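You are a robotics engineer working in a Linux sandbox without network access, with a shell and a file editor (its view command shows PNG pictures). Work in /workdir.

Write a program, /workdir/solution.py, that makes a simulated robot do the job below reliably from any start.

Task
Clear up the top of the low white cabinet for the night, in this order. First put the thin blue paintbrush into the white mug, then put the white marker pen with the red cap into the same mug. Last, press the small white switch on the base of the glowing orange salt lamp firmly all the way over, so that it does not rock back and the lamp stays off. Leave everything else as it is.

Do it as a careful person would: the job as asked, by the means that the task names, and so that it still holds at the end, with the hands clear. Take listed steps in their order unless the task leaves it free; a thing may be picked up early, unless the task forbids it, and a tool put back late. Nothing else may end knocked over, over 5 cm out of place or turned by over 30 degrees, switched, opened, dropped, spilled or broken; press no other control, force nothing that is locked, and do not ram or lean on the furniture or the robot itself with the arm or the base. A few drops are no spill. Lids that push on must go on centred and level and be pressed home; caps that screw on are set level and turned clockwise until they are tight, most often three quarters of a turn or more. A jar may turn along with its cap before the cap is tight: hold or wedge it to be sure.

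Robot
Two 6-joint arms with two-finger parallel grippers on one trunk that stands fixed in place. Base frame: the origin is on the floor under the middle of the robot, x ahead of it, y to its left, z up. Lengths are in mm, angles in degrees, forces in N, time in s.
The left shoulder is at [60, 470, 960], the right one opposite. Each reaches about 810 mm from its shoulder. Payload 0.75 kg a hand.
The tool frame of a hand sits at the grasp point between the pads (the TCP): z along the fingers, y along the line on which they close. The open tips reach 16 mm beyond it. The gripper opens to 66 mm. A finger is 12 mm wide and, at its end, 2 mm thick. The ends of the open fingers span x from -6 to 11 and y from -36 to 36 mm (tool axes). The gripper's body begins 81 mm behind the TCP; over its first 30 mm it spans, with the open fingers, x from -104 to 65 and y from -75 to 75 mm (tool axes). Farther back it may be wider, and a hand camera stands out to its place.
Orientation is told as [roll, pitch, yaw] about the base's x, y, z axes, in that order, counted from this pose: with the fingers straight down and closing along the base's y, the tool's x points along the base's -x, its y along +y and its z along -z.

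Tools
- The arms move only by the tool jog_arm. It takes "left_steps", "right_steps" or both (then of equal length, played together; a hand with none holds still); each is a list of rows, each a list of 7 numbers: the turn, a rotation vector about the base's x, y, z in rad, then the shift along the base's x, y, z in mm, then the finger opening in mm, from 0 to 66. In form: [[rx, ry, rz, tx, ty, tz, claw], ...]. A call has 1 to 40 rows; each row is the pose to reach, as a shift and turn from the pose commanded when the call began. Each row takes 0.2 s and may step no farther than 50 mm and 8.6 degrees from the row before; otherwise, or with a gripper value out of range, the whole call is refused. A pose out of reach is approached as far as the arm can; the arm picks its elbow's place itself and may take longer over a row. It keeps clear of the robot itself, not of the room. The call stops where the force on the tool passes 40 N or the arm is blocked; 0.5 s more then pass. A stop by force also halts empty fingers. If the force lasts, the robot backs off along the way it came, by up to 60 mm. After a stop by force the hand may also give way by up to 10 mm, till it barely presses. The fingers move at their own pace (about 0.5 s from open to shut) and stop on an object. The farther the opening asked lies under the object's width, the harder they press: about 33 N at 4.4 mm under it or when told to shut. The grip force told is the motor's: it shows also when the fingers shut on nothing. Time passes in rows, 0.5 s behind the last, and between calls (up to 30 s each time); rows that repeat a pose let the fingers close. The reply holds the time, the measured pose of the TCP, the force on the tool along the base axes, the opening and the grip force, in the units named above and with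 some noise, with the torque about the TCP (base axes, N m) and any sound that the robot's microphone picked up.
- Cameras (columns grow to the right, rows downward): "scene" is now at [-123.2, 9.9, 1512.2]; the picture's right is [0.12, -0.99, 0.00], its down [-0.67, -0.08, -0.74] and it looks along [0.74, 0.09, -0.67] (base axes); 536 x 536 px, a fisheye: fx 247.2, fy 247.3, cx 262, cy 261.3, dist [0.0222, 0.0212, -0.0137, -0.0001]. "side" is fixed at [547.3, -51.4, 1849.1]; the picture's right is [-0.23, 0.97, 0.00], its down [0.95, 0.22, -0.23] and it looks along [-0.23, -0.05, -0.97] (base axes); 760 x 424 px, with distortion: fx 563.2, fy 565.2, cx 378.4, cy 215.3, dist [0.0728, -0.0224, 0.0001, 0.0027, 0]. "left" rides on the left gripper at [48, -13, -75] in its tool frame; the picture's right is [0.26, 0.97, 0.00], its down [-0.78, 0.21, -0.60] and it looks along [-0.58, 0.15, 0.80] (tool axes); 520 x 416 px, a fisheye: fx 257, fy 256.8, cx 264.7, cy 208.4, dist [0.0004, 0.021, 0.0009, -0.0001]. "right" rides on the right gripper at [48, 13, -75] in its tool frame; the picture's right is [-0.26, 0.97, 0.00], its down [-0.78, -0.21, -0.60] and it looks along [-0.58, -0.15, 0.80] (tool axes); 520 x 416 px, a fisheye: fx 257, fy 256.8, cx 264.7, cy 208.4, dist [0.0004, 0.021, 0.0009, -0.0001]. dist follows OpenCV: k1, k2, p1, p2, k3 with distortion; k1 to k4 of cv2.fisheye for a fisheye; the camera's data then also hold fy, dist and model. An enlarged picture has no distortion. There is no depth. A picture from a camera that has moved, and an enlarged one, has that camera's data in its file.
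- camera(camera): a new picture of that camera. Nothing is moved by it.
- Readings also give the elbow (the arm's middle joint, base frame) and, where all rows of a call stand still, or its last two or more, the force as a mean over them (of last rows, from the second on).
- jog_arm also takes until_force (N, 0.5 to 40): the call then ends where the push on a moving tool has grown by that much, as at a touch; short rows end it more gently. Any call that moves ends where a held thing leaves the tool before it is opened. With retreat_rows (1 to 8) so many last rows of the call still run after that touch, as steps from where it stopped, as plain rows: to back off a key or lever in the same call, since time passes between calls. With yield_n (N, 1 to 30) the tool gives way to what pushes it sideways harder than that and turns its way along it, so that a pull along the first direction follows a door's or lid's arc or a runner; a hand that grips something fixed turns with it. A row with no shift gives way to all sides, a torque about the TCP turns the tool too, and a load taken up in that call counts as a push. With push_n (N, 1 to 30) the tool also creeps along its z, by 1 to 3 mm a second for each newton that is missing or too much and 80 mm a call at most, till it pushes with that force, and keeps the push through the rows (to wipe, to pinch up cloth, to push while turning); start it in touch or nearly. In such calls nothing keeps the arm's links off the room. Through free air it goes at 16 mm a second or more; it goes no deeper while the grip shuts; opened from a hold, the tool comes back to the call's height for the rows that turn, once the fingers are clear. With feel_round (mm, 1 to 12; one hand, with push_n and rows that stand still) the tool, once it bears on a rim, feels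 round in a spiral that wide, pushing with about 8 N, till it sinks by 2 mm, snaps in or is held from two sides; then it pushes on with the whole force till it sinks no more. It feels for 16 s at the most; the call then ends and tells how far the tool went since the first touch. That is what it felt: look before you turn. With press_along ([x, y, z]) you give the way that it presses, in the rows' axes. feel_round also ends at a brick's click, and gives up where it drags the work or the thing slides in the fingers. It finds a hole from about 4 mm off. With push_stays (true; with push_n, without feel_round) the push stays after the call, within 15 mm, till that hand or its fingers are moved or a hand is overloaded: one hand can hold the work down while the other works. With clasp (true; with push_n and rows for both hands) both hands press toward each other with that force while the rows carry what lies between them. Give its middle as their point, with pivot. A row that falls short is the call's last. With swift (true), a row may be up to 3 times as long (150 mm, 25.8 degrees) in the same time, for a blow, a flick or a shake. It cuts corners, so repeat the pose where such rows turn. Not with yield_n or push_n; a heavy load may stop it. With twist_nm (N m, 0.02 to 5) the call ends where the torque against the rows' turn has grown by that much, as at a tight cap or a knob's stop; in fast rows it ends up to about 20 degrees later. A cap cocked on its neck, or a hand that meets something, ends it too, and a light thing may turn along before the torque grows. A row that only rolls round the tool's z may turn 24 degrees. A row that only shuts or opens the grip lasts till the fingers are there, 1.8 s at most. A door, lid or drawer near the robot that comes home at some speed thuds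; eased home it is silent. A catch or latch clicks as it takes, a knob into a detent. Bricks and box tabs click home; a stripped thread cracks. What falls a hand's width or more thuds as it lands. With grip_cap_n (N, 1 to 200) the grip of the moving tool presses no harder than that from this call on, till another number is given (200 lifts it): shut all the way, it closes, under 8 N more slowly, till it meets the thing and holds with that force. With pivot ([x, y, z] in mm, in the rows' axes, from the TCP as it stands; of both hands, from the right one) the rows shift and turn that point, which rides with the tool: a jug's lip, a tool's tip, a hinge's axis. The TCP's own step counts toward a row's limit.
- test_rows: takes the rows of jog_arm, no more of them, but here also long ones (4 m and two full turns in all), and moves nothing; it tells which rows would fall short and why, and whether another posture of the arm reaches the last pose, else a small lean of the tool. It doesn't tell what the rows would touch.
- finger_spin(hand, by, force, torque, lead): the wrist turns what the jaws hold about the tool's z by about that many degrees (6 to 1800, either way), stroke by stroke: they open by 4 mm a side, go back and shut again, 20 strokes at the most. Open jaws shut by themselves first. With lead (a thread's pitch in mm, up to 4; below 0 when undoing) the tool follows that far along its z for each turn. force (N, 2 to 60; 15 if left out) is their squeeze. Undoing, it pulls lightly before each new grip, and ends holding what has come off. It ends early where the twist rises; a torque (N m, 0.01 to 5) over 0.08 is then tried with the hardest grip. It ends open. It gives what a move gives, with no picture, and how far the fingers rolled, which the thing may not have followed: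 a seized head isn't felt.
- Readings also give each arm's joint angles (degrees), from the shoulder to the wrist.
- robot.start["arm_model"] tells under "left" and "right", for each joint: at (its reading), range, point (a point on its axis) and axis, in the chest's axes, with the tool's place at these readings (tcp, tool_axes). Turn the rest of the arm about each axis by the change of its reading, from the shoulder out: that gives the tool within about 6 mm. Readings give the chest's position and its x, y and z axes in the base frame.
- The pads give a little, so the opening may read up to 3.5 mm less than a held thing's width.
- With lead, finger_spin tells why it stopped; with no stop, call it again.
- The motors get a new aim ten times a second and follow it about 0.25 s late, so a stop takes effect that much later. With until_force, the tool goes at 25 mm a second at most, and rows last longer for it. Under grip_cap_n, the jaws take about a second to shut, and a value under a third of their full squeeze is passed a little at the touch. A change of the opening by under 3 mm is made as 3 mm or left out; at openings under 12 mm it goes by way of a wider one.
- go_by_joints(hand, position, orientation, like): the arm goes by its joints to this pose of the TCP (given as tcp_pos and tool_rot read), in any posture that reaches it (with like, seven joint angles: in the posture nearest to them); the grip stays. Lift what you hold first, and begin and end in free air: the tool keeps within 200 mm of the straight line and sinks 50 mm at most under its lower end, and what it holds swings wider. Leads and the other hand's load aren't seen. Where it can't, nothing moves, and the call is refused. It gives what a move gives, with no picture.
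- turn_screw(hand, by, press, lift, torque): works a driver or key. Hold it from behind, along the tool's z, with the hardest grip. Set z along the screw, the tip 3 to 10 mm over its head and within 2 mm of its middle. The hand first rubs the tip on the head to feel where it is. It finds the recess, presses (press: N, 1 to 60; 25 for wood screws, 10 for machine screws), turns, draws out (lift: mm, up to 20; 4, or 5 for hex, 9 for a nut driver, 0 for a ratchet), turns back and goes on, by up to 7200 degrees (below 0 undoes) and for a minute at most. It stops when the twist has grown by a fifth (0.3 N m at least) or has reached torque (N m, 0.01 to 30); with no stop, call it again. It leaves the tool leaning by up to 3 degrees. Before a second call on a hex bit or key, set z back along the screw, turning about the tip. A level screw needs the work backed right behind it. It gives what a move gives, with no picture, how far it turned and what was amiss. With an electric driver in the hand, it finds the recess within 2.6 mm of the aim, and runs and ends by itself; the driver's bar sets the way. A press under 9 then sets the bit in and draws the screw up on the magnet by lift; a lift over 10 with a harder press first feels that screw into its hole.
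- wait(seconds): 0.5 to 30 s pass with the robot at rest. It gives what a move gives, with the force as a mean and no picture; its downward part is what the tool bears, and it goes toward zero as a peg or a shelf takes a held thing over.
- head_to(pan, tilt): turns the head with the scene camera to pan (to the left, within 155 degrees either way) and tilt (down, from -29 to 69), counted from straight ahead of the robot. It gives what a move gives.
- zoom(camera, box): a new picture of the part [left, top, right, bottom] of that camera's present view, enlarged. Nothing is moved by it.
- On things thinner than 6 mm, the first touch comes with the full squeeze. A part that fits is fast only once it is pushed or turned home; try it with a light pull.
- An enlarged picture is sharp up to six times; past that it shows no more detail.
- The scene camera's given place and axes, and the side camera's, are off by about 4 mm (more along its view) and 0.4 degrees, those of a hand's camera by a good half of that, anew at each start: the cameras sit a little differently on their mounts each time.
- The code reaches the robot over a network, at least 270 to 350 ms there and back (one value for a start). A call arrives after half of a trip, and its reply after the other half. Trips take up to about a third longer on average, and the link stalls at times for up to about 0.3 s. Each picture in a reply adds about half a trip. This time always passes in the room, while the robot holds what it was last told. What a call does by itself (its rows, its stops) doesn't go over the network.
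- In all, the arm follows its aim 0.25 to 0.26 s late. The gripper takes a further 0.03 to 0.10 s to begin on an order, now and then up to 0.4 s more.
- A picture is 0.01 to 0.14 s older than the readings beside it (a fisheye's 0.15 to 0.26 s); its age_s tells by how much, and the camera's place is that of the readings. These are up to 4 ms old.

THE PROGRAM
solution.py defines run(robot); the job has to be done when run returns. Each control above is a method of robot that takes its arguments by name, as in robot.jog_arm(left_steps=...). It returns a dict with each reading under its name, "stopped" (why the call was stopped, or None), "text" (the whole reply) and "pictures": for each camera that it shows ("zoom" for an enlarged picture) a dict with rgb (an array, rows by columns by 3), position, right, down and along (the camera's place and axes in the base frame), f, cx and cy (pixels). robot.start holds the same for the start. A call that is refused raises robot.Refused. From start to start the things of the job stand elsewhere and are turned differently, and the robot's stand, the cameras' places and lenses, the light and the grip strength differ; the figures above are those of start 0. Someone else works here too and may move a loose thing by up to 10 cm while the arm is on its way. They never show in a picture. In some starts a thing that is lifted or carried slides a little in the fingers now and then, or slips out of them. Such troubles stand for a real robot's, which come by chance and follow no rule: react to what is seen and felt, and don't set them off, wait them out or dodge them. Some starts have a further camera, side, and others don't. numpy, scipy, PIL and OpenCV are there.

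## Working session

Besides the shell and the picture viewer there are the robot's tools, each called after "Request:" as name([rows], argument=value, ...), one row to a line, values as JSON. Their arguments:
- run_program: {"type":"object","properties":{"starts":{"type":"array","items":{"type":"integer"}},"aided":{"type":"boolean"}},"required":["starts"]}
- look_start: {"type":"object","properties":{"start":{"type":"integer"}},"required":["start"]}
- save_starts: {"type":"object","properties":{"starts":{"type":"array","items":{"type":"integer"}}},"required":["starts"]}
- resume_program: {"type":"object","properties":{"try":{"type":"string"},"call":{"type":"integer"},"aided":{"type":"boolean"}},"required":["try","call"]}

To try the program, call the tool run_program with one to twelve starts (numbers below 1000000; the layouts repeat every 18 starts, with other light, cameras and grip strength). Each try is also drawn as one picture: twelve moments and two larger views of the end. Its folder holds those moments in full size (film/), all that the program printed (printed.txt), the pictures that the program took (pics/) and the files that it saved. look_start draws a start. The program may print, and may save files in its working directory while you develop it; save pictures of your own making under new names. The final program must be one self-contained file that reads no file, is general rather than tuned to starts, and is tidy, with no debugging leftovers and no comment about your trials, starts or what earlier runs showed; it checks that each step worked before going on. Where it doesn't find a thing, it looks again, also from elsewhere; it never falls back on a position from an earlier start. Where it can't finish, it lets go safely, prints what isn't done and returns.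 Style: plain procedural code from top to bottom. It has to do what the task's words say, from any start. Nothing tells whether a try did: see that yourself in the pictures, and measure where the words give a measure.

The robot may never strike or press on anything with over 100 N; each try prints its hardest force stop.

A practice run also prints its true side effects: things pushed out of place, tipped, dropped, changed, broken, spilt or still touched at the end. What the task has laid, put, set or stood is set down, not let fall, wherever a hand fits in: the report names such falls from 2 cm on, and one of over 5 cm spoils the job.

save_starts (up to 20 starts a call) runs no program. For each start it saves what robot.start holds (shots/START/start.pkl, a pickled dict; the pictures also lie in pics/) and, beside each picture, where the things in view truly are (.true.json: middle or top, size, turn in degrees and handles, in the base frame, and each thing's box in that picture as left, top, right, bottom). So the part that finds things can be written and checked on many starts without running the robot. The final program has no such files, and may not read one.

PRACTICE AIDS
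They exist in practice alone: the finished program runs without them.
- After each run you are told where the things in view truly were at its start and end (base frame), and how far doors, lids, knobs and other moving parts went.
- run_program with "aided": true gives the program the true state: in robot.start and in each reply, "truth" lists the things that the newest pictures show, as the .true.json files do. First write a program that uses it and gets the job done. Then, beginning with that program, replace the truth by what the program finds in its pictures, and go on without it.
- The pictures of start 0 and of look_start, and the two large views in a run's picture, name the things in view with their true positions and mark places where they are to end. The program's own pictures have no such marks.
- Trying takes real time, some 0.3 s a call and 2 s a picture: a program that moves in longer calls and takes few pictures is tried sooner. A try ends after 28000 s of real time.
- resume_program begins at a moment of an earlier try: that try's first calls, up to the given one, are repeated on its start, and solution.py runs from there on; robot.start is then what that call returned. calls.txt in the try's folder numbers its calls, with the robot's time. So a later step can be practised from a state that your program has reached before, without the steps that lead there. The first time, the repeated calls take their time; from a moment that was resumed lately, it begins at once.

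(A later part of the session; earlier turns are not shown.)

View /tmp/m.png

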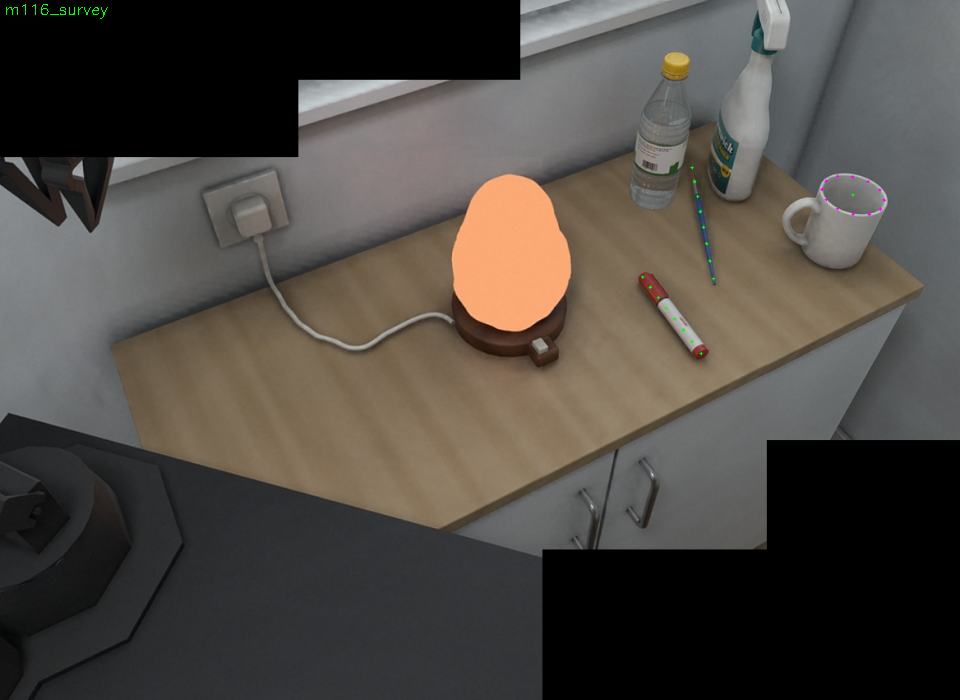

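```bash
cd /workdir && ls runs/035_start164 runs/035_start164/pics | head -80 && cat runs/035_start164/printed.txt && cat runs/035_start164/calls.txt | head -60 && wc -l src/*.py && cmp solution.py final_v3.py && echo same
```

```text
runs/035_start164:
calls.txt
film
film.png
pics
printed.txt
solution.py

runs/035_start164/pics:
000_left.json
000_left.png
000_right.json
000_right.png
000_scene.json
000_scene.png
000_side.json
000_side.png
005_scene.json
005_scene.png
007_scene.json
007_scene.png
009_scene.json
009_scene.png
010_zoom.json
010_zoom.png
011_zoom.json
011_zoom.png
012_zoom.json
012_zoom.png
014_scene.json
014_scene.png
015_zoom.json
015_zoom.png
016_zoom.json
016_zoom.png
017_zoom.json
017_zoom.png
019_scene.json
019_scene.png
020_zoom.json
020_zoom.png
021_zoom.json
021_zoom.png
022_zoom.json
022_zoom.png
024_scene.json
024_scene.png
025_zoom.json
025_zoom.png
026_zoom.json
026_zoom.png
027_zoom.json
027_zoom.png
029_scene.json
029_scene.png
030_zoom.json
030_zoom.png
031_zoom.json
031_zoom.png
032_zoom.json
032_zoom.png
034_scene.json
034_scene.png
035_zoom.json
035_zoom.png
036_zoom.json
036_zoom.png
037_zoom.json
037_zoom.png
039_scene.json
039_scene.png
040_zoom.json
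040_zoom.png
041_zoom.json
041_zoom.png
042_zoom.json
042_zoom.png
044_scene.json
044_scene.png
045_zoom.json
Trying again: the mug or the lamp's switch is not to be seen.
Trying again: the mug or the lamp's switch is not to be seen.
Trying again: the mug or the lamp's switch is not to be seen.
Trying again: the mug or the lamp's switch is not to be seen.
Trying again: the mug or the lamp's switch is not to be seen.
Trying again: the mug or the lamp's switch is not to be seen.
Trying again: the mug or the lamp's switch is not to be seen.
Giving up: the mug or the lamp's switch is not to be seen.
Not done: put the paintbrush into the mug.
Not done: put the marker into the mug.
Not done: switch the lamp off.
1 4.3 s jog_arm
2 8.7 s jog_arm
3 10.2 s head_to
4 10.5 s camera
5 12.4 s head_to
6 12.7 s camera
7 14.9 s head_to
8 15.2 s camera
9 15.6 s zoom
10 16.1 s zoom
11 16.5 s zoom
12 18.4 s head_to
13 18.7 s camera
14 19.1 s zoom
15 19.6 s zoom
16 20.0 s zoom
17 22.0 s head_to
18 22.3 s camera
19 22.7 s zoom
20 23.2 s zoom
21 23.6 s zoom
22 25.5 s head_to
23 25.8 s camera
24 26.2 s zoom
25 26.7 s zoom
26 27.1 s zoom
27 28.9 s head_to
28 29.2 s camera
29 29.6 s zoom
30 30.1 s zoom
31 30.6 s zoom
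32 32.6 s head_to
33 32.9 s camera
34 33.3 s zoom
35 33.8 s zoom
36 34.2 s zoom
37 36.1 s head_to
38 36.4 s camera
39 36.8 s zoom
40 37.3 s zoom
41 37.7 s zoom
42 39.5 s head_to
43 39.8 s camera
44 40.3 s zoom
45 40.7 s zoom
46 41.2 s zoom
47 43.2 s head_to
48 43.5 s camera
49 43.9 s zoom
50 44.4 s zoom
51 44.8 s zoom
52 46.7 s head_to
53 47.0 s camera
54 47.4 s zoom
55 47.9 s zoom
56 48.3 s zoom
57 50.1 s head_to
58 50.4 s camera
59 50.9 s zoom
60 51.3 s zoom
   52 src/a_head.py
   76 src/b_geom.py
  329 src/c_vision.py
   88 src/d_arm.py
  278 src/e_plan.py
  123 src/f_move.py
  131 src/g_look.py
  194 src/h_steps.py
   31 src/i_run.py
 1302 total
same
```

```bash
cd /workdir && cat src/a_head.py src/b*.py src/c*.py
```

```text
"""Put the paintbrush and then the marker into the mug, and switch the salt lamp off.

The head camera surveys the cabinet top, and the hand cameras guide the fingers.  A pen that no
single arm can take to the mug is first laid down where the other arm reaches it.
Lengths are in mm, angles in degrees, and places in the base frame unless said otherwise.
"""
import cv2
import numpy as np
from scipy.spatial.transform import Rotation

# The things.  A rod runs from its tail (handle end, end plug) to its head (bristles, cap).
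TOP_Z, TOP_HALF = 740.0, np.array([200.0, 455.0])
SILL_X, SIDE_WALL_Y = 165.0, -640.0
MUG_OUTER, MUG_INNER, MUG_FLOOR, MUG_RIM = 39.0, 35.0, 747.0, 835.0
LAMP_BASE, LAMP_TOP, TALL_TOP = 70.0, 945.0, 990.0
KNOB_OUT, KNOB_TRAVEL, TAB_Z = 80.0, 10.0, 760.0
RODS = {
    "brush": {"length": 225.0, "radius": 4.7, "colour": "blue",
              "parts": [(4, 164, "blue"), (168, 195, "pale")],
              "shape": ([0, 60, 120, 165, 225], [1.5, 3.6, 4.7, 3.6, 3.0]),
              "opening": 26.0, "lean": 22.0, "grip_from_top": 76.0, "lower_ends": [-1], "top-heavy": 0.4},
    "marker": {"length": 135.0, "radius": 9.0, "colour": "red",
               "parts": [(1, 8, "red"), (12, 82, "pale"), (90, 134, "red")],
               "shape": ([0, 84, 90, 135], [8.0, 8.0, 9.0, 8.5]),
               "opening": 38.0, "lean": 8.0, "grip_from_top": 22.0, "lower_ends": [-1, 1], "top-heavy": 0.0},
}

# The robot.
SIDE = {"left": -1, "right": 1}
UPPER_ARM, FOREARM, HAND, ELBOW_BEND = 306.0, 300.0, 199.7, 11.3
JOINT_LOW = np.array([-175.0, -104, 18, -175, 5, -175])
JOINT_HIGH = np.array([175.0, 70, 178, 175, 118, 175])
JOINT_LAG = np.array([0.2, 1.0, 0.4, 0.15, 0.25, 0.1])
PLATE_MIDDLE, PLATE_HALF = np.array([-30.0, 0, 819]), np.array([205.0, 600, 26])
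TIP_Z, TIP_HALF_WIDTH, FULL_OPENING = 16.0, 6.0, 66.0
FINGERS_DOWN = np.diag([-1.0, 1, -1])
UP = np.array([0.0, 0, 1])

# The work.
STEPS = {"brush": "put the paintbrush into the mug",
         "marker": "put the marker into the mug",
         "switch": "switch the lamp off"}
HOVER, LIFT, MUG_GAP, SEEN_LENGTH, DEPTH_DOUBT, TRAVEL_ROOM = 60.0, 40.0, 32.0, 65.0, 11.0, 20.0
RELAY_RISK, MOST_RISK, ROUNDS, TROUBLES_IN_A_ROW = 0.3, 3.0, 24, 8
SWITCH_OPENING, HEAD_TILT, HIGH_Z = 24.0, 48.0, 1090.0
RNG = np.random.default_rng(0)


class Trouble(Exception):
    """A step did not work as planned."""


# ---------------------------------------------------------------- geometry

def unit(v):
    return v / np.linalg.norm(v, axis=-1, keepdims=True)


def xyz(x, y, z):
    return np.stack(np.broadcast_arrays(x, y, z), -1).astype(float)


def heading(angle):
    return xyz(np.cos(np.radians(angle)), np.sin(np.radians(angle)), 0)


def grid(*axes):
    """All combinations of the values, one flat array for each axis."""
    return [a.ravel() for a in np.meshgrid(*axes, indexing="ij")]


def ramp(value, zero, one):
    return np.clip((value - zero) / (one - zero), 0, 1)


def turn_z(angle):
    return np.stack([heading(angle), heading(angle + 90), np.broadcast_to(UP, np.shape(angle) + (3,))], -1)


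def turn_y(angle):
    return turn_z(angle)[..., [1, 2, 0], :][..., [1, 2, 0]]


def turned(rotation, vector):
    return (rotation @ vector[..., None])[..., 0]


def frame(first, second):
    """Axes whose first lies along `first` and whose second lies as near to `second` as it can."""
    first, third = np.broadcast_arrays(unit(first), unit(np.cross(first, second)))
    return np.stack([first, np.cross(third, first), third], -1)


def placed(poses, points):
    """The points of a thing that stands at each of the poses (x, y, yaw)."""
    return points @ np.swapaxes(turn_z(poses[..., 2]), -1, -2) + (poses * [1, 1, 0])[..., None, :]


def segment_distances(points, starts, ends):
    """The distance of every point from every segment."""
    flat = (points.reshape(-1, 3) - starts[0]).astype(np.float32)
    along, starts = (ends - starts).astype(np.float32), (starts - starts[0]).astype(np.float32)
    ahead, length = flat @ along.T - (starts * along).sum(1), (along ** 2).sum(1)
    share = np.clip(ahead / length, 0, 1)
    square = (flat ** 2).sum(1)[:, None] - 2 * flat @ starts.T + (starts ** 2).sum(1) + share * (share * length - 2 * ahead)
    return np.sqrt(np.maximum(square, 0)).reshape(points.shape[:-1] + (-1,))


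def angle_between(first, second):
    return np.degrees(np.arccos(np.clip(first @ second, -1, 1)))


def maximise(score, guesses, jitter, rounds=20):
    """Differential evolution from a cloud of guesses: the best one and its score."""
    scores = np.concatenate([score(guesses[k:k + 1000]) for k in range(0, len(guesses), 1000)])
    for k in range(rounds):
        keep = np.argsort(-scores)[:25]
        guesses, scores = guesses[keep], scores[keep]
        parent, plus, minus = guesses[RNG.integers(len(keep), size=(3, 100))]
        young = parent + 0.6 * (plus - minus) + 0.9 ** k * np.multiply(jitter, RNG.normal(size=parent.shape))
        guesses, scores = np.vstack([guesses, young]), np.concatenate([scores, score(young)])
    return guesses[np.argmax(scores)], scores.max()


def cloud(middle, spread, count=1000):
    return middle + np.multiply(spread, RNG.normal(size=(count, len(middle))))


# ---------------------------------------------------------------- pictures

def camera_axes(pic):
    return np.column_stack([pic["right"], pic["down"], pic["along"]])


def fisheye_radius(pic, angle):
    return angle * (1 + sum(k * angle ** (2 * n + 2) for n, k in enumerate(pic["dist"])))


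def project(pic, points):
    x, y, z = np.moveaxis((points - pic["position"]) @ camera_axes(pic), -1, 0)
    if pic.get("model") == "fisheye":
        radius = np.hypot(x, y) + 1e-9
        scale = fisheye_radius(pic, np.minimum(np.arctan2(radius, z), 1.3)) / radius
    else:
        scale = 1 / np.maximum(z, 1e-3)
    return np.stack([pic["cx"] + pic["f"] * scale * x, pic["cy"] + pic.get("fy", pic["f"]) * scale * y], -1)


def pixel_rays(pic, columns, rows):
    x, y = (columns - pic["cx"]) / pic["f"], (rows - pic["cy"]) / pic.get("fy", pic["f"])
    z = 1.0
    if pic.get("model") == "fisheye":
        radius, angles = np.hypot(x, y) + 1e-9, np.linspace(0, 1.3, 100)
        z = radius / np.tan(np.interp(radius, fisheye_radius(pic, angles), angles))
    return xyz(x, y, z) @ camera_axes(pic).T


def at_height(pic, rays, z):
    return pic["position"] + rays * ((z - pic["position"][2]) / np.minimum(rays[..., 2:], -1e-3))


def seen(pic, mask, points):
    """The mask's value where each point lies in the picture, and 0 outside it."""
    pixels = project(pic, points).astype(np.float32)
    flat = pixels.reshape(-1, pixels.shape[-2], 2)
    return cv2.remap(mask, flat, None, cv2.INTER_LINEAR).reshape(points.shape[:-1])


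def with_masks(pic):
    """Add soft colour masks, with colour cast and brightness taken from the wooden top."""
    red, green, blue = cv2.split(cv2.GaussianBlur(pic["rgb"].astype(np.float32), (0, 0), 0.8) + 6)
    rg, gb, light = np.log(red / green), np.log(green / blue), np.log((red + green + blue) / 3)
    wood = (abs(rg - 0.15) < 0.1) & (abs(gb - 0.22) < 0.12) & (light > 4.2)
    if wood.mean() > 0.03:
        rg -= np.clip(np.median(rg[wood]) - 0.15, -0.06, 0.06)
        gb -= np.clip(np.median(gb[wood]) - 0.22, -0.06, 0.06)
        light -= np.median(light[wood])
    else:
        light -= np.float32(np.percentile(light, 75))
    lit = ramp(light, -0.95, -0.6)
    masks = {"light": light,
             "blue": ramp(gb, -0.06, -0.18) * ramp(rg, 0.35, 0.25) * ramp(light, -1.7, -1.3),
             "red": ramp(rg - gb, 0.3, 0.5) * ramp(light, -1.5, -1.1),
             "pale": ramp(abs(rg) + abs(gb), 0.27, 0.15) * lit,
             "grey": ramp(abs(rg) + abs(gb), 0.4, 0.15),
             "wood": ramp(rg + gb, 0.2, 0.3) * ramp(gb, 0.08, 0.14) * ramp(rg, 0.0, 0.06) * ramp(rg, 0.33, 0.27) * lit,
             "glow": ramp(rg + gb, 0.38, 0.46) * ramp(rg, 0.14, 0.2) * ramp(light, 0.26, 0.36)}
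    masks["brown"] = ramp(rg, 0.2, 0.3) * ramp(light, -0.15, -0.35) * (1 - masks["red"])
    masks["dark"] = (1 - lit) * (1 - np.maximum(masks["blue"], masks["red"]))
    for name in ("blue", "red", "pale"):
        masks[name + " match"] = 2 * masks[name] + masks["dark"] - 1
    return {**pic, **masks}


def without_plate(pic):
    """The picture with the robot's base plate blacked out, since in bright light it passes for a pale thing."""
    rows, columns = np.indices(pic["rgb"].shape[:2])
    spots = at_height(pic, pixel_rays(pic, columns, rows), PLATE_MIDDLE[2] + PLATE_HALF[2])
    return {**pic, "rgb": pic["rgb"] * (abs(spots - PLATE_MIDDLE) > PLATE_HALF + 4)[..., :2].any(-1, keepdims=True)}


def stitched(pics):
    """One picture made of enlarged ones that were taken from the same place."""
    first = pics[0]
    rays = np.vstack([pixel_rays(pic, *grid([0, pic["rgb"].shape[1]], [0, pic["rgb"].shape[0]])) for pic in pics])
    corners = project(first, first["position"] + 1000 * rays)
    low, size = corners.min(0), np.ptp(corners, axis=0).astype(int)
    rgb = np.zeros((size[1], size[0], 3), np.uint8)
    whole = {**first, "cx": first["cx"] - low[0], "cy": first["cy"] - low[1], "rgb": rgb}
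    points = whole["position"] + 1000 * pixel_rays(whole, *np.meshgrid(np.arange(size[0]), np.arange(size[1])))
    for pic in pics:
        inside = seen(pic, np.ones(pic["rgb"].shape[:2], np.float32), points) > 0.999
        rgb[inside] = cv2.remap(pic["rgb"], project(pic, points).astype(np.float32), None, cv2.INTER_LINEAR)[inside]
    return whole


# ---------------------------------------------------------------- finding things

def find_glow(pic):
    """Roughly where the lit lamp stands, or None."""
    count, _, stats, middles = cv2.connectedComponentsWithStats((pic["glow"] > 0.5).astype(np.uint8))
    if count < 2 or stats[1:, 4].max() < (pic["f"] / 16) ** 2:
        return None
    return at_height(pic, pixel_rays(pic, *middles[1 + np.argmax(stats[1:, 4])]), TOP_Z + 105)


def find_top(pic, guesses):
    """The cabinet top's pose (x, y, yaw), with its x axis toward the wall."""
    def outline(margin):
        x, y = TOP_HALF + margin
        steps = np.linspace(-1, 1, 25)
        return np.vstack([xyz(x, y * steps, TOP_Z), xyz(-x, y * steps, TOP_Z - 20),
                          xyz(x * steps, y, TOP_Z), xyz(x * steps, -y, TOP_Z)])
    inner = np.vstack([outline(-margin) for margin in (4, 12, 40, 100)])
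    outer = np.vstack([outline(margin) for margin in (4, 12, 30)])

    def score(poses):
        within, without = (seen(pic, pic["wood"], placed(poses, points)).mean(-1) for points in (inner, outer))
        return within - 0.7 * without
    top, fit = maximise(score, guesses, [8, 8, 1.5])
    if heading(top[2])[:2] @ top[:2] < 0:
        top[2] += 180
    return top if fit > 0.35 else None


def edge_room(top, points):
    """How far inside the cabinet top's outline each point lies."""
    return (TOP_HALF - abs((points - top * [1, 1, 0]) @ turn_z(top[2]))[..., :2]).min(-1)


def top_cells(top, step):
    x, y = grid(*[np.arange(25 - half, half - 24, step) for half in TOP_HALF])
    return placed(top, xyz(x, y, TOP_Z))


def switch_score(pic, poses):
    """Fit of the lamp's base, the tab on it and the knob.

    A pose holds the tab's x, y and outward yaw, how much too high it seems, and the knob's offset on the tab.
    """
    def mean(mask, points, slide=0):
        offset = poses[:, 3:4] * UP + slide * poses[:, 4:5] * heading(poses[:, 2] + 90)
        return seen(pic, mask, placed(poses[:, :3], points) + offset[:, None]).mean(-1)
    x, y = grid([-6.5, -3, 0, 3, 6.5], [-4.5, -2, 2, 4.5])
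    knob = np.vstack([xyz(x, y, TAB_Z + 8), xyz(8, y[:4], TAB_Z + 1.5)])
    beside = np.vstack([xyz(x, 8 * np.sign(y), TAB_Z + 8), xyz(-10.5, y, TAB_Z + 8), xyz(10.5, y, TAB_Z)])
    tab = xyz(13, *grid([-13, -6, 0, 6, 13], [TOP_Z + 4, TOP_Z + 11, TOP_Z + 17]))
    around = np.vstack([xyz(17, np.linspace(-15, 15, 7), TOP_Z), xyz(*grid([6, 12], [-19, -17, 17, 19]), TOP_Z)])
    arc = heading(np.array([-65, -55, -45, -35, -25, 25, 35, 45, 55, 65]))
    base, beyond = (xyz(-KNOB_OUT, 0, TOP_Z + z) + arc * radius for z, radius in ((5, LAMP_BASE), (0, LAMP_BASE + 5)))
    return (0.5 * (mean(pic["grey"], knob, 1) - mean(pic["grey"], beside, 1))
            + 0.25 * (mean(pic["brown"], tab) - mean(pic["brown"], around))
            + 0.25 * (mean(pic["brown"], base) - mean(pic["brown"], beyond))
            - 0.01 * (poses[:, 3] / 6) ** 2 - 0.05 * np.maximum(abs(poses[:, 4]) - KNOB_TRAVEL / 2, 0))


def find_switch(pic, lamp, outward, slack=0.0):
    """The switch's pose on the lamp that stands about there, or None.  Slack allows for a hand camera's doubtful height."""
    guesses = cloud([*lamp[:2], outward, 0, 0], [15, 15, 5, 5 * slack, 4], 12000)
    guesses[:, :2] += KNOB_OUT * heading(guesses[:, 2])[:, :2]
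    pose, fit = maximise(lambda poses: switch_score(pic, poses), guesses, [1.5, 1.5, 2, slack, 1.5], 35)
    REPORT("switch", pose, round(fit, 2))
    return pose if fit > 0.45 else None


def find_mug(pic, places):
    """The middle of the mug's rim, or None: a bright ring over a pale body."""
    ring = heading(np.arange(0, 360, 10))
    body = np.vstack([ring[::3] * 30 + z * UP for z in (TOP_Z + 8, TOP_Z + 50, MUG_RIM)])

    def score(spots):
        spots = xyz(*spots.T, 0)[:, None]
        inner, rim, outer = (seen(pic, pic["light"], spots + ring * r + MUG_RIM * UP) for r in (32, 37, 42))
        ridge = np.clip(np.minimum(rim - inner, rim - outer) + 0.03, -0.1, 0.12).mean(-1) / 0.12
        return 0.7 * ridge + 0.3 * seen(pic, pic["pale"] + pic["dark"] / 2, spots + body).mean(-1)
    places = places * [1, 1, 0]
    pale = np.concatenate([seen(pic, pic["pale"], part[:, None] + body).mean(-1) for part in np.array_split(places, 10)])
    if not (pale > 0.4).any():
        return None
    spot, fit = maximise(score, places[pale > 0.4, :2], [2, 2])
    REPORT("mug fit", round(fit, 2))
    return xyz(*spot, MUG_RIM) if fit > 0.55 else None


def find_handle(pic, mug):
    """Spots round the mug where its handle may be, as far as the picture can tell."""
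    ways = heading(np.arange(0, 360, 20))
    out, z = np.array([[50, 58, 66, 71, 68, 60, 50], [823, 822, 814, 797, 778, 767, 762]])
    hidden = seen(pic, 1 - pic["wood"], mug * [1, 1, 0] + ways[:, None] * out[:, None] + z[:, None] * UP).mean(-1)
    return mug + 62 * ways[hidden > 0.75]


def lamp_middle(tab):
    return tab * [1, 1, 0] - KNOB_OUT * heading(tab[2])


def find_tall_things(pic, top, mug, tab):
    """Spots where something tall, other than the mug and the lamp, may stand and hide the wood."""
    cells = top_cells(top, 10)
    hidden = np.clip(1 - pic["wood"] - pic["dark"] - pic["glow"] - pic["brown"], 0, 1)
    column = heading(np.arange(0, 360, 60)) * 18 + np.arange(10, 170, 25)[:, None, None] * UP
    cells = cells[seen(pic, hidden, cells[:, None, None] + column).mean(-1).min(-1) > 0.6]
    for place in (mug, lamp_middle(tab)):
        cells = cells[np.linalg.norm((cells - place)[:, :2], axis=1) > 105]
    spots = []
    while len(cells):
        spots.append(cells[np.argmin(np.linalg.norm(cells - pic["position"], axis=1))])
        cells = cells[np.linalg.norm(cells - spots[-1], axis=1) > 35]
    return np.reshape(spots, (-1, 3))


def behind_mug(pic, mug, points):
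    """Whether the mug's wall hides each point."""
    entry, last = (at_height(pic, points - pic["position"], MUG_RIM) - mug)[..., :2], (points - mug)[..., :2]
    share = np.clip((entry * (entry - last)).sum(-1) / (((entry - last) ** 2).sum(-1) + 1e-9), 0, 1)
    nearest = np.linalg.norm(entry + share[..., None] * (last - entry), axis=-1)
    farthest = np.maximum(np.linalg.norm(entry, axis=-1), np.linalg.norm(last, axis=-1))
    return (points[..., 2] < MUG_RIM) & (nearest < MUG_OUTER) & (farthest > MUG_INNER)


def rod_score(pic, kind, rods, mug=None, span=(0, np.inf)):
    """Fit of each rod (middle and axis, six numbers) to the picture: 1 at best, 0 where it is out of sight.

    Only the span counts, which is measured from the tail.  What the mug hides must not show, and what is in or
    just over the mug may be hidden by the other rod.
    """
    rod, middle, axis = RODS[kind], rods[:, None, :3], unit(rods[:, None, 3:])
    across = unit(np.cross(axis, middle - pic["position"]))
    colour, total, weight = pic[rod["colour"]], 0.0, 0.0

    def mean(mask, stations, widths, if_hidden=0):
        station, width = grid(stations, widths)
        offset = width * np.interp(station, *rod["shape"]) + np.sign(width) * (abs(width) > 1)
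        points = middle + (station - rod["length"] / 2)[:, None] * axis + offset[:, None] * across
        values = seen(pic, mask, points)
        if mug is not None:
            values = np.where(np.linalg.norm(points - mug, axis=-1) < 60, np.maximum(values, 0), values)
            values = np.where(behind_mug(pic, mug, points), if_hidden * np.maximum(values, 0), values)
        return values.mean(-1)
    for start, end, name in rod["parts"]:
        first, last = max(start, span[0]), min(end, span[1])
        if first >= last:
            continue
        stations = np.linspace(first, last, int(last - first) // 8 + 2)
        if name == "pale":
            total = total + 6 * (mean(pic["pale match"], stations, [-0.6, 0, 0.6]) - mean(colour, stations, [0]))
            weight += 6
        else:
            match = mean(pic[name + " match"], stations, [-0.6, 0, 0.6], -1) - mean(colour, stations, [-1.3, 1.3])
            ends = [station for station, cut in ((start - 5, first > start), (end + 5, last < end)) if not cut]
            total = total + (len(stations) + 3) * match - 3 * mean(colour, ends, [0])
            weight += len(stations) + 3
    return total / weight


def find_lying(pic, kind, top, mug, slack=0.0, expected=None):
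    """The rod as it lies on the top, and the fit.  Slack allows for a hand camera's doubtful height and tilt."""
    rod = RODS[kind]
    level = TOP_Z + rod["radius"]
    rows, columns = np.nonzero(pic[rod["colour"]] > 0.6)
    points = at_height(pic, pixel_rays(pic, columns, rows), level)
    points = points[edge_room(top, points) > -40]
    if len(points) < 20:
        return None, 0.0
    first, second = points[RNG.integers(len(points), size=(2, 4000))]
    axes = unit(second - first + cloud(np.zeros(3), [0.1, 0.1, 0], len(first)))
    guesses = np.hstack([first + axes * RNG.uniform(-0.5, 0.5, (len(first), 1)) * rod["length"], axes])

    def score(rods):
        doubt = ((rods[:, 2] - level) / 4) ** 2 + (unit(rods[:, 3:])[:, 2] / 0.06) ** 2
        return rod_score(pic, kind, rods, mug) - 0.02 * doubt + np.minimum(edge_room(top, rods[:, :3]) + 20, 0) / 50
    jitter = [2, 2, 2 * slack, 0.02, 0.02, 0.02 * slack]
    best, fit = maximise(score, guesses, jitter, 30)
    if expected is not None:
        near, near_fit = maximise(score, cloud(expected, [10, 10, 2, 0.06, 0.06, 0.02], 2000), jitter, 30)
        best, fit = (near, near_fit) if near_fit > fit - 0.08 else (best, fit)
    return np.append(best[:3], unit(best[3:])), fit


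def find_standing(pic, kind, mug):
    """The rod as it stands in the mug, where it most likely leans from wall to wall, and the fit."""
    room = MUG_INNER - RODS[kind]["radius"]

    def rods_from(spots, end):
        spots = spots.reshape(-1, 2, 2)
        spots = spots * np.minimum(1, (room + 4) / np.linalg.norm(spots, axis=-1, keepdims=True))
        foot = xyz(*(mug[:2] + spots[:, 0]).T, MUG_FLOOR)
        rising = unit(xyz(*(mug[:2] + spots[:, 1]).T, MUG_RIM) - foot)
        return np.hstack([foot + rising * RODS[kind]["length"] / 2, -end * rising])

    def score(rods):
        slant = np.hypot(rods[:, 3], rods[:, 4]) / abs(rods[:, 5]) * (MUG_RIM - MUG_FLOOR) / (2 * room)
        return rod_score(pic, kind, rods, mug) + RODS[kind]["top-heavy"] * (np.minimum(slant, 1) - 1)
    fits = []
    for end in (-1, 1):
        spots, fit = maximise(lambda s: score(rods_from(s, end)), cloud(np.zeros(4), room, 3000), 2)
        fits.append((rods_from(spots, end)[0], fit))
    return max(fits, key=lambda pair: pair[1])


def find_held(pic, kind, hold, end, place, axes):
    """The line of sight to the held rod's lower tip, the hold as the rod has turned in the fingers, and the fit."""
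    length, pads = RODS[kind]["length"], TIP_Z * UP
    span = (0, SEEN_LENGTH) if end < 0 else (length - SEEN_LENGTH, length)

    def holds_from(errors):
        pivot = turn_y(7 * errors[:, 0])
        return np.hstack([pads + turned(pivot, hold[:3] - pads), turned(pivot, hold[3:])])

    def rods_from(errors):
        tilt = Rotation.from_rotvec(np.radians(3 * errors[:, 4:])).as_matrix()
        return carried(holds_from(errors), place + 10 * errors[:, 1:4], tilt @ axes)

    def score(errors):
        doubt = 2 * np.log1p(errors[:, 0] ** 2 / 2) + (errors[:, 1:] ** 2).sum(-1)
        return rod_score(pic, kind, rods_from(errors), span=span) - 0.01 * doubt
    fits = [maximise(score, cloud(np.zeros(7), [spread] + 6 * [1.3], 8000), 0.15, 40) for spread in (1, 1.5, 2.5, 4)]
    errors, fit = max(fits, key=lambda pair: pair[1])
    REPORT("    held errors", errors * [7, 10, 10, 10, 3, 3, 3], MARK("held", pic, rod_points(kind, rods_from(errors[None])[0], 10), rod_points(kind, carried(hold, place, axes), 10)))
    return lower_tip(kind, rods_from(errors[None])[0], end) - pic["position"], holds_from(errors[None])[0], fit


def place_on_sight(pic, sight, expected):
    """The likeliest place on a line of sight: what shows higher up than expected is partly higher, partly farther off."""
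    farther = (at_height(pic, sight, expected[2]) - expected) @ unit(sight * [1, 1, 0])
    return at_height(pic, sight, expected[2] + np.clip(0.35 * farther + 3, -12, 15))


def shows_before_mug(pic, kind, mug):
    """Whether the rod's colour shows in front of the mug's wall, where a rod that is inside is hidden."""
    rows, columns = np.nonzero(pic[RODS[kind]["colour"]] > 0.6)
    toward = unit((pic["position"] - mug) * [1, 1, 0])
    spots = at_height(pic, pixel_rays(pic, columns, rows), MUG_RIM) - mug
    near, across = spots @ toward, spots @ np.cross(UP, toward)
    return np.count_nonzero((np.hypot(near, across) > MUG_OUTER + 3) & (near > 15) & (near < 130) & (abs(across) < 60)) > 20
```

```bash
cd /workdir && cat src/g_look.py src/h_steps.py src/i_run.py
```

```text
# ---------------------------------------------------------------- looking

def camera_view(robot, camera):
    return with_masks(robot.camera(camera=camera)["pictures"][camera])


def view_past_fingers(robot, world, hand):
    """A picture of the hand camera with the fingers blacked out, since in the lamp's light they pass for wood."""
    pic = robot.camera(camera=hand)["pictures"][hand]
    rgb, (place, axes) = np.array(pic["rgb"]), pose_of(world, hand)
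    x, y, back = grid([-1, 1], [0, 1], np.linspace(0, 1, 5))
    finger = xyz(x * (TIP_HALF_WIDTH + 22 * back), world["opening"][hand] / 2 + y * (2 + 20 * back), TIP_Z - 68 * back)
    for side in (-1, 1):
        outline = project(pic, place + (finger * [1, side, 1]) @ axes.T)
        cv2.fillConvexPoly(rgb, cv2.convexHull(outline.astype(np.int32)), (0, 0, 0))
    return with_masks({**pic, "rgb": rgb})


def scene_zoom(robot, world, points):
    """An enlarged picture of the head camera that takes in these points."""
    pixels, size = project(world["wide"], points), world["wide"]["rgb"].shape[0]
    width = int(min(np.ptp(pixels, axis=0).max(), size / 2))
    left, top = np.clip((pixels.min(0) + pixels.max(0) - width) / 2, 0, size - 1 - width).astype(int).tolist()
    pic = robot.zoom(camera="scene", box=[left, top, left + width, top + width])["pictures"]["zoom"]
    return {**without_plate(pic), "position": pic["position"] + world["shift"]}


def turn_head(robot, world, pan):
    robot.head_to(pan=float(pan), tilt=HEAD_TILT)
    world["wide"] = camera_view(robot, "scene")


def find_cabinet(robot, world):
    """Look round for the lit lamp, and find the cabinet top under it."""
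    for pan in (0, 40, -40):
        turn_head(robot, world, pan)
        lamp = find_glow(world["wide"])
        top = None if lamp is None else find_top(world["wide"], cloud(lamp * [1, 1, 0], [80, 150, 45], 5000))
        if top is not None:
            x, y, _ = lamp - world["wide"]["position"]
            world.update(top=top, lamp=lamp, pan=np.degrees(np.arctan2(y, x)))
            return
    raise Trouble("the cabinet with the lit lamp is not to be seen")


def find_fixtures(world, pic):
    """Note the top, the lamp, the mug and what else stands there.  Tells whether the picture shows them."""
    top, glow = find_top(pic, cloud(world["top"], [10, 10, 1.5], 400)), find_glow(pic)
    if top is None:
        return False
    switch = find_switch(pic, world["lamp"] if glow is None else glow, top[2] + 180)
    mug = find_mug(pic, top_cells(top, 3))
    if switch is None or mug is None:
        return False
    world.setdefault("side", np.sign(switch[4]))
    world.update(view=pic, top=top, tab=switch[:3], knob=switch[4], lamp=lamp_middle(switch[:3]), mug=mug,
                 handle=find_handle(pic, mug), tall=find_tall_things(pic, top, mug, switch[:3]))
    world["done"]["switch"] = glow is None and -world["side"] * switch[4] > 0.35 * KNOB_TRAVEL
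    return True


def find_rod(world, pic, kind, slack=0.0):
    """The fit, the rod, and whether it stands in the mug.  One that was put in is most likely still there."""
    lying, lying_fit = find_lying(pic, kind, world["top"], world["mug"], slack)
    standing, standing_fit = find_standing(pic, kind, world["mug"])
    REPORT("survey", kind, "lying", lying, round(lying_fit, 2), "standing", standing, round(standing_fit, 2))
    if standing_fit > max(0.35, lying_fit + (-0.25 if kind in world["put in"] else 0.1)):
        return standing_fit, standing, True
    return lying_fit, lying, False


def find_mug_again(world, pic):
    cells = top_cells(world["top"], 3)
    return find_mug(pic, cells[np.linalg.norm((cells - world["mug"])[:, :2], axis=1) < 130])


def search_from_above(robot, world, kind):
    """Look with the hand cameras for a rod that the head camera doesn't show: the rod, and whether it is in the mug."""
    for spot in (world["mug"], *placed(world["top"], xyz(0, [-220, 220], MUG_RIM))):
        hand = nearest_hand(spot)
        x, y, _ = spot - shoulder(hand)
        axes = turn_z(np.degrees(np.arctan2(y, x))) @ turn_y((380 - np.hypot(x, y)) / 8) @ FINGERS_DOWN
        travel(robot, world, hand, spot - 280 * axes[:, 2], axes)
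        pic = view_past_fingers(robot, world, hand)
        park(robot, world)
        mug = find_mug_again(world, pic)
        if mug is not None:
            pic["position"] = pic["position"] + world["mug"] - mug
        fit, rod, in_mug = find_rod(world, pic, kind, slack=1.0)
        REPORT("search", hand, rod, in_mug, round(fit, 2), MARK("search", pic, world["mug"] + 37 * heading(np.arange(0, 360, 30)), *([] if rod is None else [rod_points(kind, rod, 8)])))
        if fit > 0.4:
            return rod if in_mug else laid_level(kind, rod, 0), in_mug
    raise Trouble(f"the {kind} is not to be seen")


def survey(robot, world):
    """Find everything on the top afresh, with the hands out of the way, and note which steps are done.

    Where a hand camera has just sighted a rod elsewhere than expected, the better of the two views counts.
    """
    park(robot, world)
    world["done"] = dict.fromkeys(STEPS, False)
    if "top" not in world:
        find_cabinet(robot, world)
    thirds = [placed(world["top"], xyz(*grid([-220, 200], [y - 190, y + 190], [TOP_Z]))) for y in (-300, 0, 300)]
    for glance in (0, 15, -15):
        turn_head(robot, world, world["pan"] + glance)
        pic = with_masks(stitched([scene_zoom(robot, world, np.vstack([part, part[2:] + 130 * UP])) for part in thirds]))
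        if find_fixtures(world, pic):
            break
    else:
        raise Trouble("the mug or the lamp's switch is not to be seen")
    world["rods"] = {}
    for kind in RODS:
        fit, rod, in_mug = find_rod(world, pic, kind)
        sighted_fit, sighted = world["sighted"].pop(kind, (0.0, None))
        if sighted_fit > fit:
            fit, rod, in_mug = sighted_fit, sighted, False
        world["rods"][kind], world["done"][kind] = (rod, in_mug) if fit > 0.3 else search_from_above(robot, world, kind)
    REPORT(MARK("survey", pic, np.vstack([world["mug"]] + [rod_points(k, r, 8) for k, r in world["rods"].items()]), world["mug"] + 37 * heading(np.arange(0, 360, 30))))


def correct_scene(world, error):
    """The hand camera sees things that much off from where the head camera put them."""
    shift = world["shift"] + error * [1, 1, 0]
    change = shift * min(1, 25 / (np.linalg.norm(shift) + 1e-9)) - world["shift"]
    fixtures = [world[name] for name in ("shift", "top", "tab", "lamp", "mug", "handle", "tall")]
    for place in [*fixtures, *world["rods"].values()]:
        place[..., :2] += change[:2]


# ---------------------------------------------------------------- the steps

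def pick_up(robot, world, kind, plan):
    """Take the lying rod, steering by the hand camera."""
    hand, hold, rod = plan["hand"], plan["hold"], world["rods"][kind]
    set_fingers(robot, world, hand, RODS[kind]["opening"])
    place, axes = lying_pose(hold, rod, plan["bank"])
    travel(robot, world, hand, place + HOVER * UP, axes)
    station, drift = -hold[:3] @ hold[3:], np.zeros(3)
    for look in range(4):
        found, fit = find_lying(view_past_fingers(robot, world, hand), kind, world["top"], world["mug"], 1.0, rod)
        REPORT("look", kind, found, round(fit, 2))
        if fit < 0.15:
            raise Trouble(f"the {kind} is no longer where it lay")
        found = laid_level(kind, found, station)
        error = found[:3] - rod[:3] + station * (found[3:] - rod[3:])
        REPORT("  error", error, round(angle_between(found[3:], rod[3:]), 1))
        rod, drift = found, drift + error
        if np.linalg.norm(drift) > 40 or angle_between(rod[3:], world["rods"][kind][3:]) > 18:
            world["sighted"][kind] = fit, rod
            raise Trouble(f"the {kind} lies otherwise than it seemed")
        place, axes = lying_pose(hold, rod, plan["bank"])
        move_to(robot, world, hand, place + 25 * UP, axes)
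        if look > 0 and np.linalg.norm(np.cross(error, rod[3:])) < 6:
            break
    correct_scene(world, drift)
    height = sink(robot, world, hand, place, 16)
    if height > 16:
        raise Trouble(f"the fingers met something over the {kind}")
    world["held"] = {"hand": hand, "kind": kind, "hold": hold, "home": rod}
    set_fingers(robot, world, hand, 0)
    REPORT("grip", kind, "height", round(height, 1), "width", world["reply"][hand + "_gripper_width"])
    check_grip(world)
    shift_by(robot, world, hand, plan_lift(world, hand, (kind, hold)))
    REPORT("lifted", world["reply"][hand + "_gripper_width"])
    check_grip(world)


def holding(world):
    held = world["held"]
    return world["reply"][held["hand"] + "_gripper_width"] > 0.4 * RODS[held["kind"]]["radius"]


def check_grip(world):
    if not holding(world):
        raise Trouble(f"the {world['held']['kind']} is not in the fingers")


def let_go(robot, world):
    """Open the fingers and draw them back."""
    hand, kind = world["held"]["hand"], world["held"]["kind"]
    world["held"] = None
    set_fingers(robot, world, hand, RODS[kind]["opening"])
    shift_by(robot, world, hand, retreat(pose_of(world, hand)[1]))


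def lay_down(robot, world, rod, bank):
    """Lay the held rod there on the top, and lift the hand off it."""
    hand, kind, hold = (world["held"][key] for key in ("hand", "kind", "hold"))
    place, axes = lying_pose(hold, rod, bank)
    travel(robot, world, hand, place + LIFT * UP, axes, (kind, hold))
    check_grip(world)
    move_to(robot, world, hand, place + 25 * UP, axes, 4)
    sink(robot, world, hand, place, 16)
    world["held"], world["rods"][kind] = None, rod
    set_fingers(robot, world, hand, RODS[kind]["opening"])
    shift_by(robot, world, hand, HOVER * UP)


def mug_view(robot, world):
    """A close picture of the mug and what hangs over it, and where the mug stands in it."""
    pic = with_masks(scene_zoom(robot, world, world["mug"] + xyz(*grid([-130, 130], [-150, 150], [-30, 90]))))
    return pic, find_mug_again(world, pic)


def line_up(robot, world, end, way, higher):
    """Hang the held rod over the mug, steering by the head camera; its tip is that much higher than it seems.

    Tells the way into the mug, which is planned anew where there is none or the mug or the rod has moved.
    """
    held = world["held"]
    hand, kind = held["hand"], held["kind"]
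    for _ in range(10):
        if way is None:
            way = plan_way(world, kind, hand, held["hold"], end)
            over, _, axes = mug_poses(world, kind, held["hold"], end, way)
            travel(robot, world, hand, over + LIFT * UP, axes, (kind, held["hold"]))
            move_to(robot, world, hand, over, axes, 3)
        check_grip(world)
        pic, mug = mug_view(robot, world)
        REPORT("mug moved", None if mug is None else mug - world["mug"])
        if mug is None:
            raise Trouble("the mug is no longer to be seen")
        if np.linalg.norm(mug - world["mug"]) > 15:
            for other in world["put in"] - {kind}:
                world["rods"][other][:3] += mug - world["mug"]
            world["mug"], world["handle"], way = mug, find_handle(pic, mug), None
            continue
        place, axes = pose_of(world, hand)
        sight, turned_hold, fit = find_held(pic, kind, held["hold"], end, place, axes)
        tip = place_on_sight(pic, sight, lower_tip(kind, carried(held["hold"], place, axes), end))
        error = mug + xyz(*way[3:], MUG_GAP) - at_height(pic, sight, tip[2] + higher)
        REPORT("held", "expected", carried(held["hold"], place, axes), "fit", round(fit, 2), "tip error", error)
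        if fit < 0.25:
            raise Trouble(f"the {kind} is not to be seen in the hand")
        if angle_between(turned_hold[3:], held["hold"][3:]) > 18:
            held["hold"], way = turned_hold, None
            continue
        move_to(robot, world, hand, place + error, axes, 3)
        if np.linalg.norm(error[:2]) < 8:
            return way
    raise Trouble(f"the {kind} won't line up with the mug")


def stand_in_mug(robot, world, end):
    """Set the held rod on the mug's floor, and let go once it is felt and seen to be inside."""
    held, way, higher = world["held"], None, 0.0
    hand, kind = held["hand"], held["kind"]
    for _ in range(3):
        way = line_up(robot, world, end, way, higher)
        planned_over, planned_inside, _ = mug_poses(world, kind, held["hold"], end, way)
        over, axes = pose_of(world, hand)
        height = sink(robot, world, hand, over + planned_inside - planned_over, 22)
        pic, mug = mug_view(robot, world)
        REPORT("in mug", round(height, 1), mug)
        moved = mug is not None and np.linalg.norm(mug - world["mug"]) > 20
        if height < 25 and not moved and not shows_before_mug(pic, kind, world["mug"]):
            world["rods"][kind] = carried(held["hold"], *pose_of(world, hand))
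            world["put in"].add(kind)
            let_go(robot, world)
            return
        move_to(robot, world, hand, over, axes, 5)
        touched = MUG_RIM if height > 55 else MUG_FLOOR
        higher = np.clip(higher + touched - MUG_FLOOR - height, -25, 25)
    raise Trouble(f"the {kind} won't go into the mug")


def push_switch(robot, world):
    """Set the fingers astride the knob, steering by the hand camera, and push it over against its stop."""
    hand, *slant = plan_switch(world)
    set_fingers(robot, world, hand, SWITCH_OPENING)
    place, axes = switch_pose(world, *slant)
    away = unit(UP - axes[:, 2])
    travel(robot, world, hand, place + HOVER * away, axes)
    for look in range(4):
        switch = find_switch(camera_view(robot, hand), lamp_middle(world["tab"]), world["tab"][2], slack=1.0)
        if switch is None:
            raise Trouble("the hand camera doesn't show the switch")
        error = (switch[:3] - world["tab"]) * [1, 1, 0]
        correct_scene(world, error)
        world["tab"], world["knob"] = switch[:3], switch[4]
        place, axes = switch_pose(world, *slant)
        place += switch[3] * UP
        move_to(robot, world, hand, place + (24 * UP if look else 32 * away), axes)
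        if look > 0 and np.linalg.norm(error) < 4:
            break
    height = sink(robot, world, hand, place, 12)
    REPORT("switch touch", round(height, 1))
    if height > 16:
        raise Trouble("the fingers met something over the switch")
    feel_along(robot, world, hand, switch_way(world), 16, 23)
    shift_by(robot, world, hand, HOVER * away - 8 * switch_way(world))


def move_rod(robot, world, kind):
    """Bring the rod into the mug, or to a place from where it can be brought there."""
    plan = plan_pick(world, kind)
    REPORT("plan", plan)
    if plan["risk"] > MOST_RISK:
        raise Trouble(f"the {kind} lies where no hand can take it safely")
    pick_up(robot, world, kind, plan)
    if "laid" in plan:
        lay_down(robot, world, plan["laid"], plan["lay bank"])
    else:
        stand_in_mug(robot, world, plan["end"])


def back_off(robot, world):
    """Lift the hands clear of the top, draw what is still held out of the mug, and lay it down."""
    held = world["held"]
    if held and not holding(world):
        let_go(robot, world)
    for hand in SIDE:
        place, axes = pose_of(world, hand)
        if place[2] < TOP_Z + LIFT:
            shift_by(robot, world, hand, LIFT * unit(UP - axes[:, 2]))
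    if world["held"]:
        hand, kind, hold = held["hand"], held["kind"], held["hold"]
        tip = min(rod_points(kind, carried(hold, *pose_of(world, hand)), 2), key=lambda point: point[2])
        if np.linalg.norm((tip - world["mug"])[:2]) < 2 * MUG_OUTER:
            shift_by(robot, world, hand, max(MUG_RIM + MUG_GAP + LIFT - tip[2], 0) * UP)
        lay_down(robot, world, *plan_rest(world, kind, hand, hold, held["home"]))


def run(robot):
    world = {"reply": robot.start, "shift": np.zeros(3), "held": None, "sighted": {}, "put in": set(),
             "done": dict.fromkeys(STEPS, False), "opening": dict.fromkeys(SIDE, FULL_OPENING),
             "trail": {hand: np.zeros(6) for hand in SIDE}}
    troubles = 0
    for _ in range(ROUNDS):
        try:
            back_off(robot, world)
            survey(robot, world)
            step = next((name for name in STEPS if not world["done"][name]), None)
            if step is None:
                break
            if step == "switch":
                push_switch(robot, world)
            else:
                move_rod(robot, world, step)
            troubles = 0
        except (Trouble, robot.Refused) as trouble:
            troubles += 1
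            world["shift"] = np.zeros(3)
            if troubles == TROUBLES_IN_A_ROW:
                print(f"Giving up: {trouble}.")
                break
            print(f"Trying again: {trouble}.")
    try:
        back_off(robot, world)
        park(robot, world)
    except (Trouble, robot.Refused) as trouble:
        print(f"The hands may not be clear: {trouble}.")
    for name, words in STEPS.items():
        print(f"{'Done' if world['done'][name] else 'Not done'}: {words}.")
```

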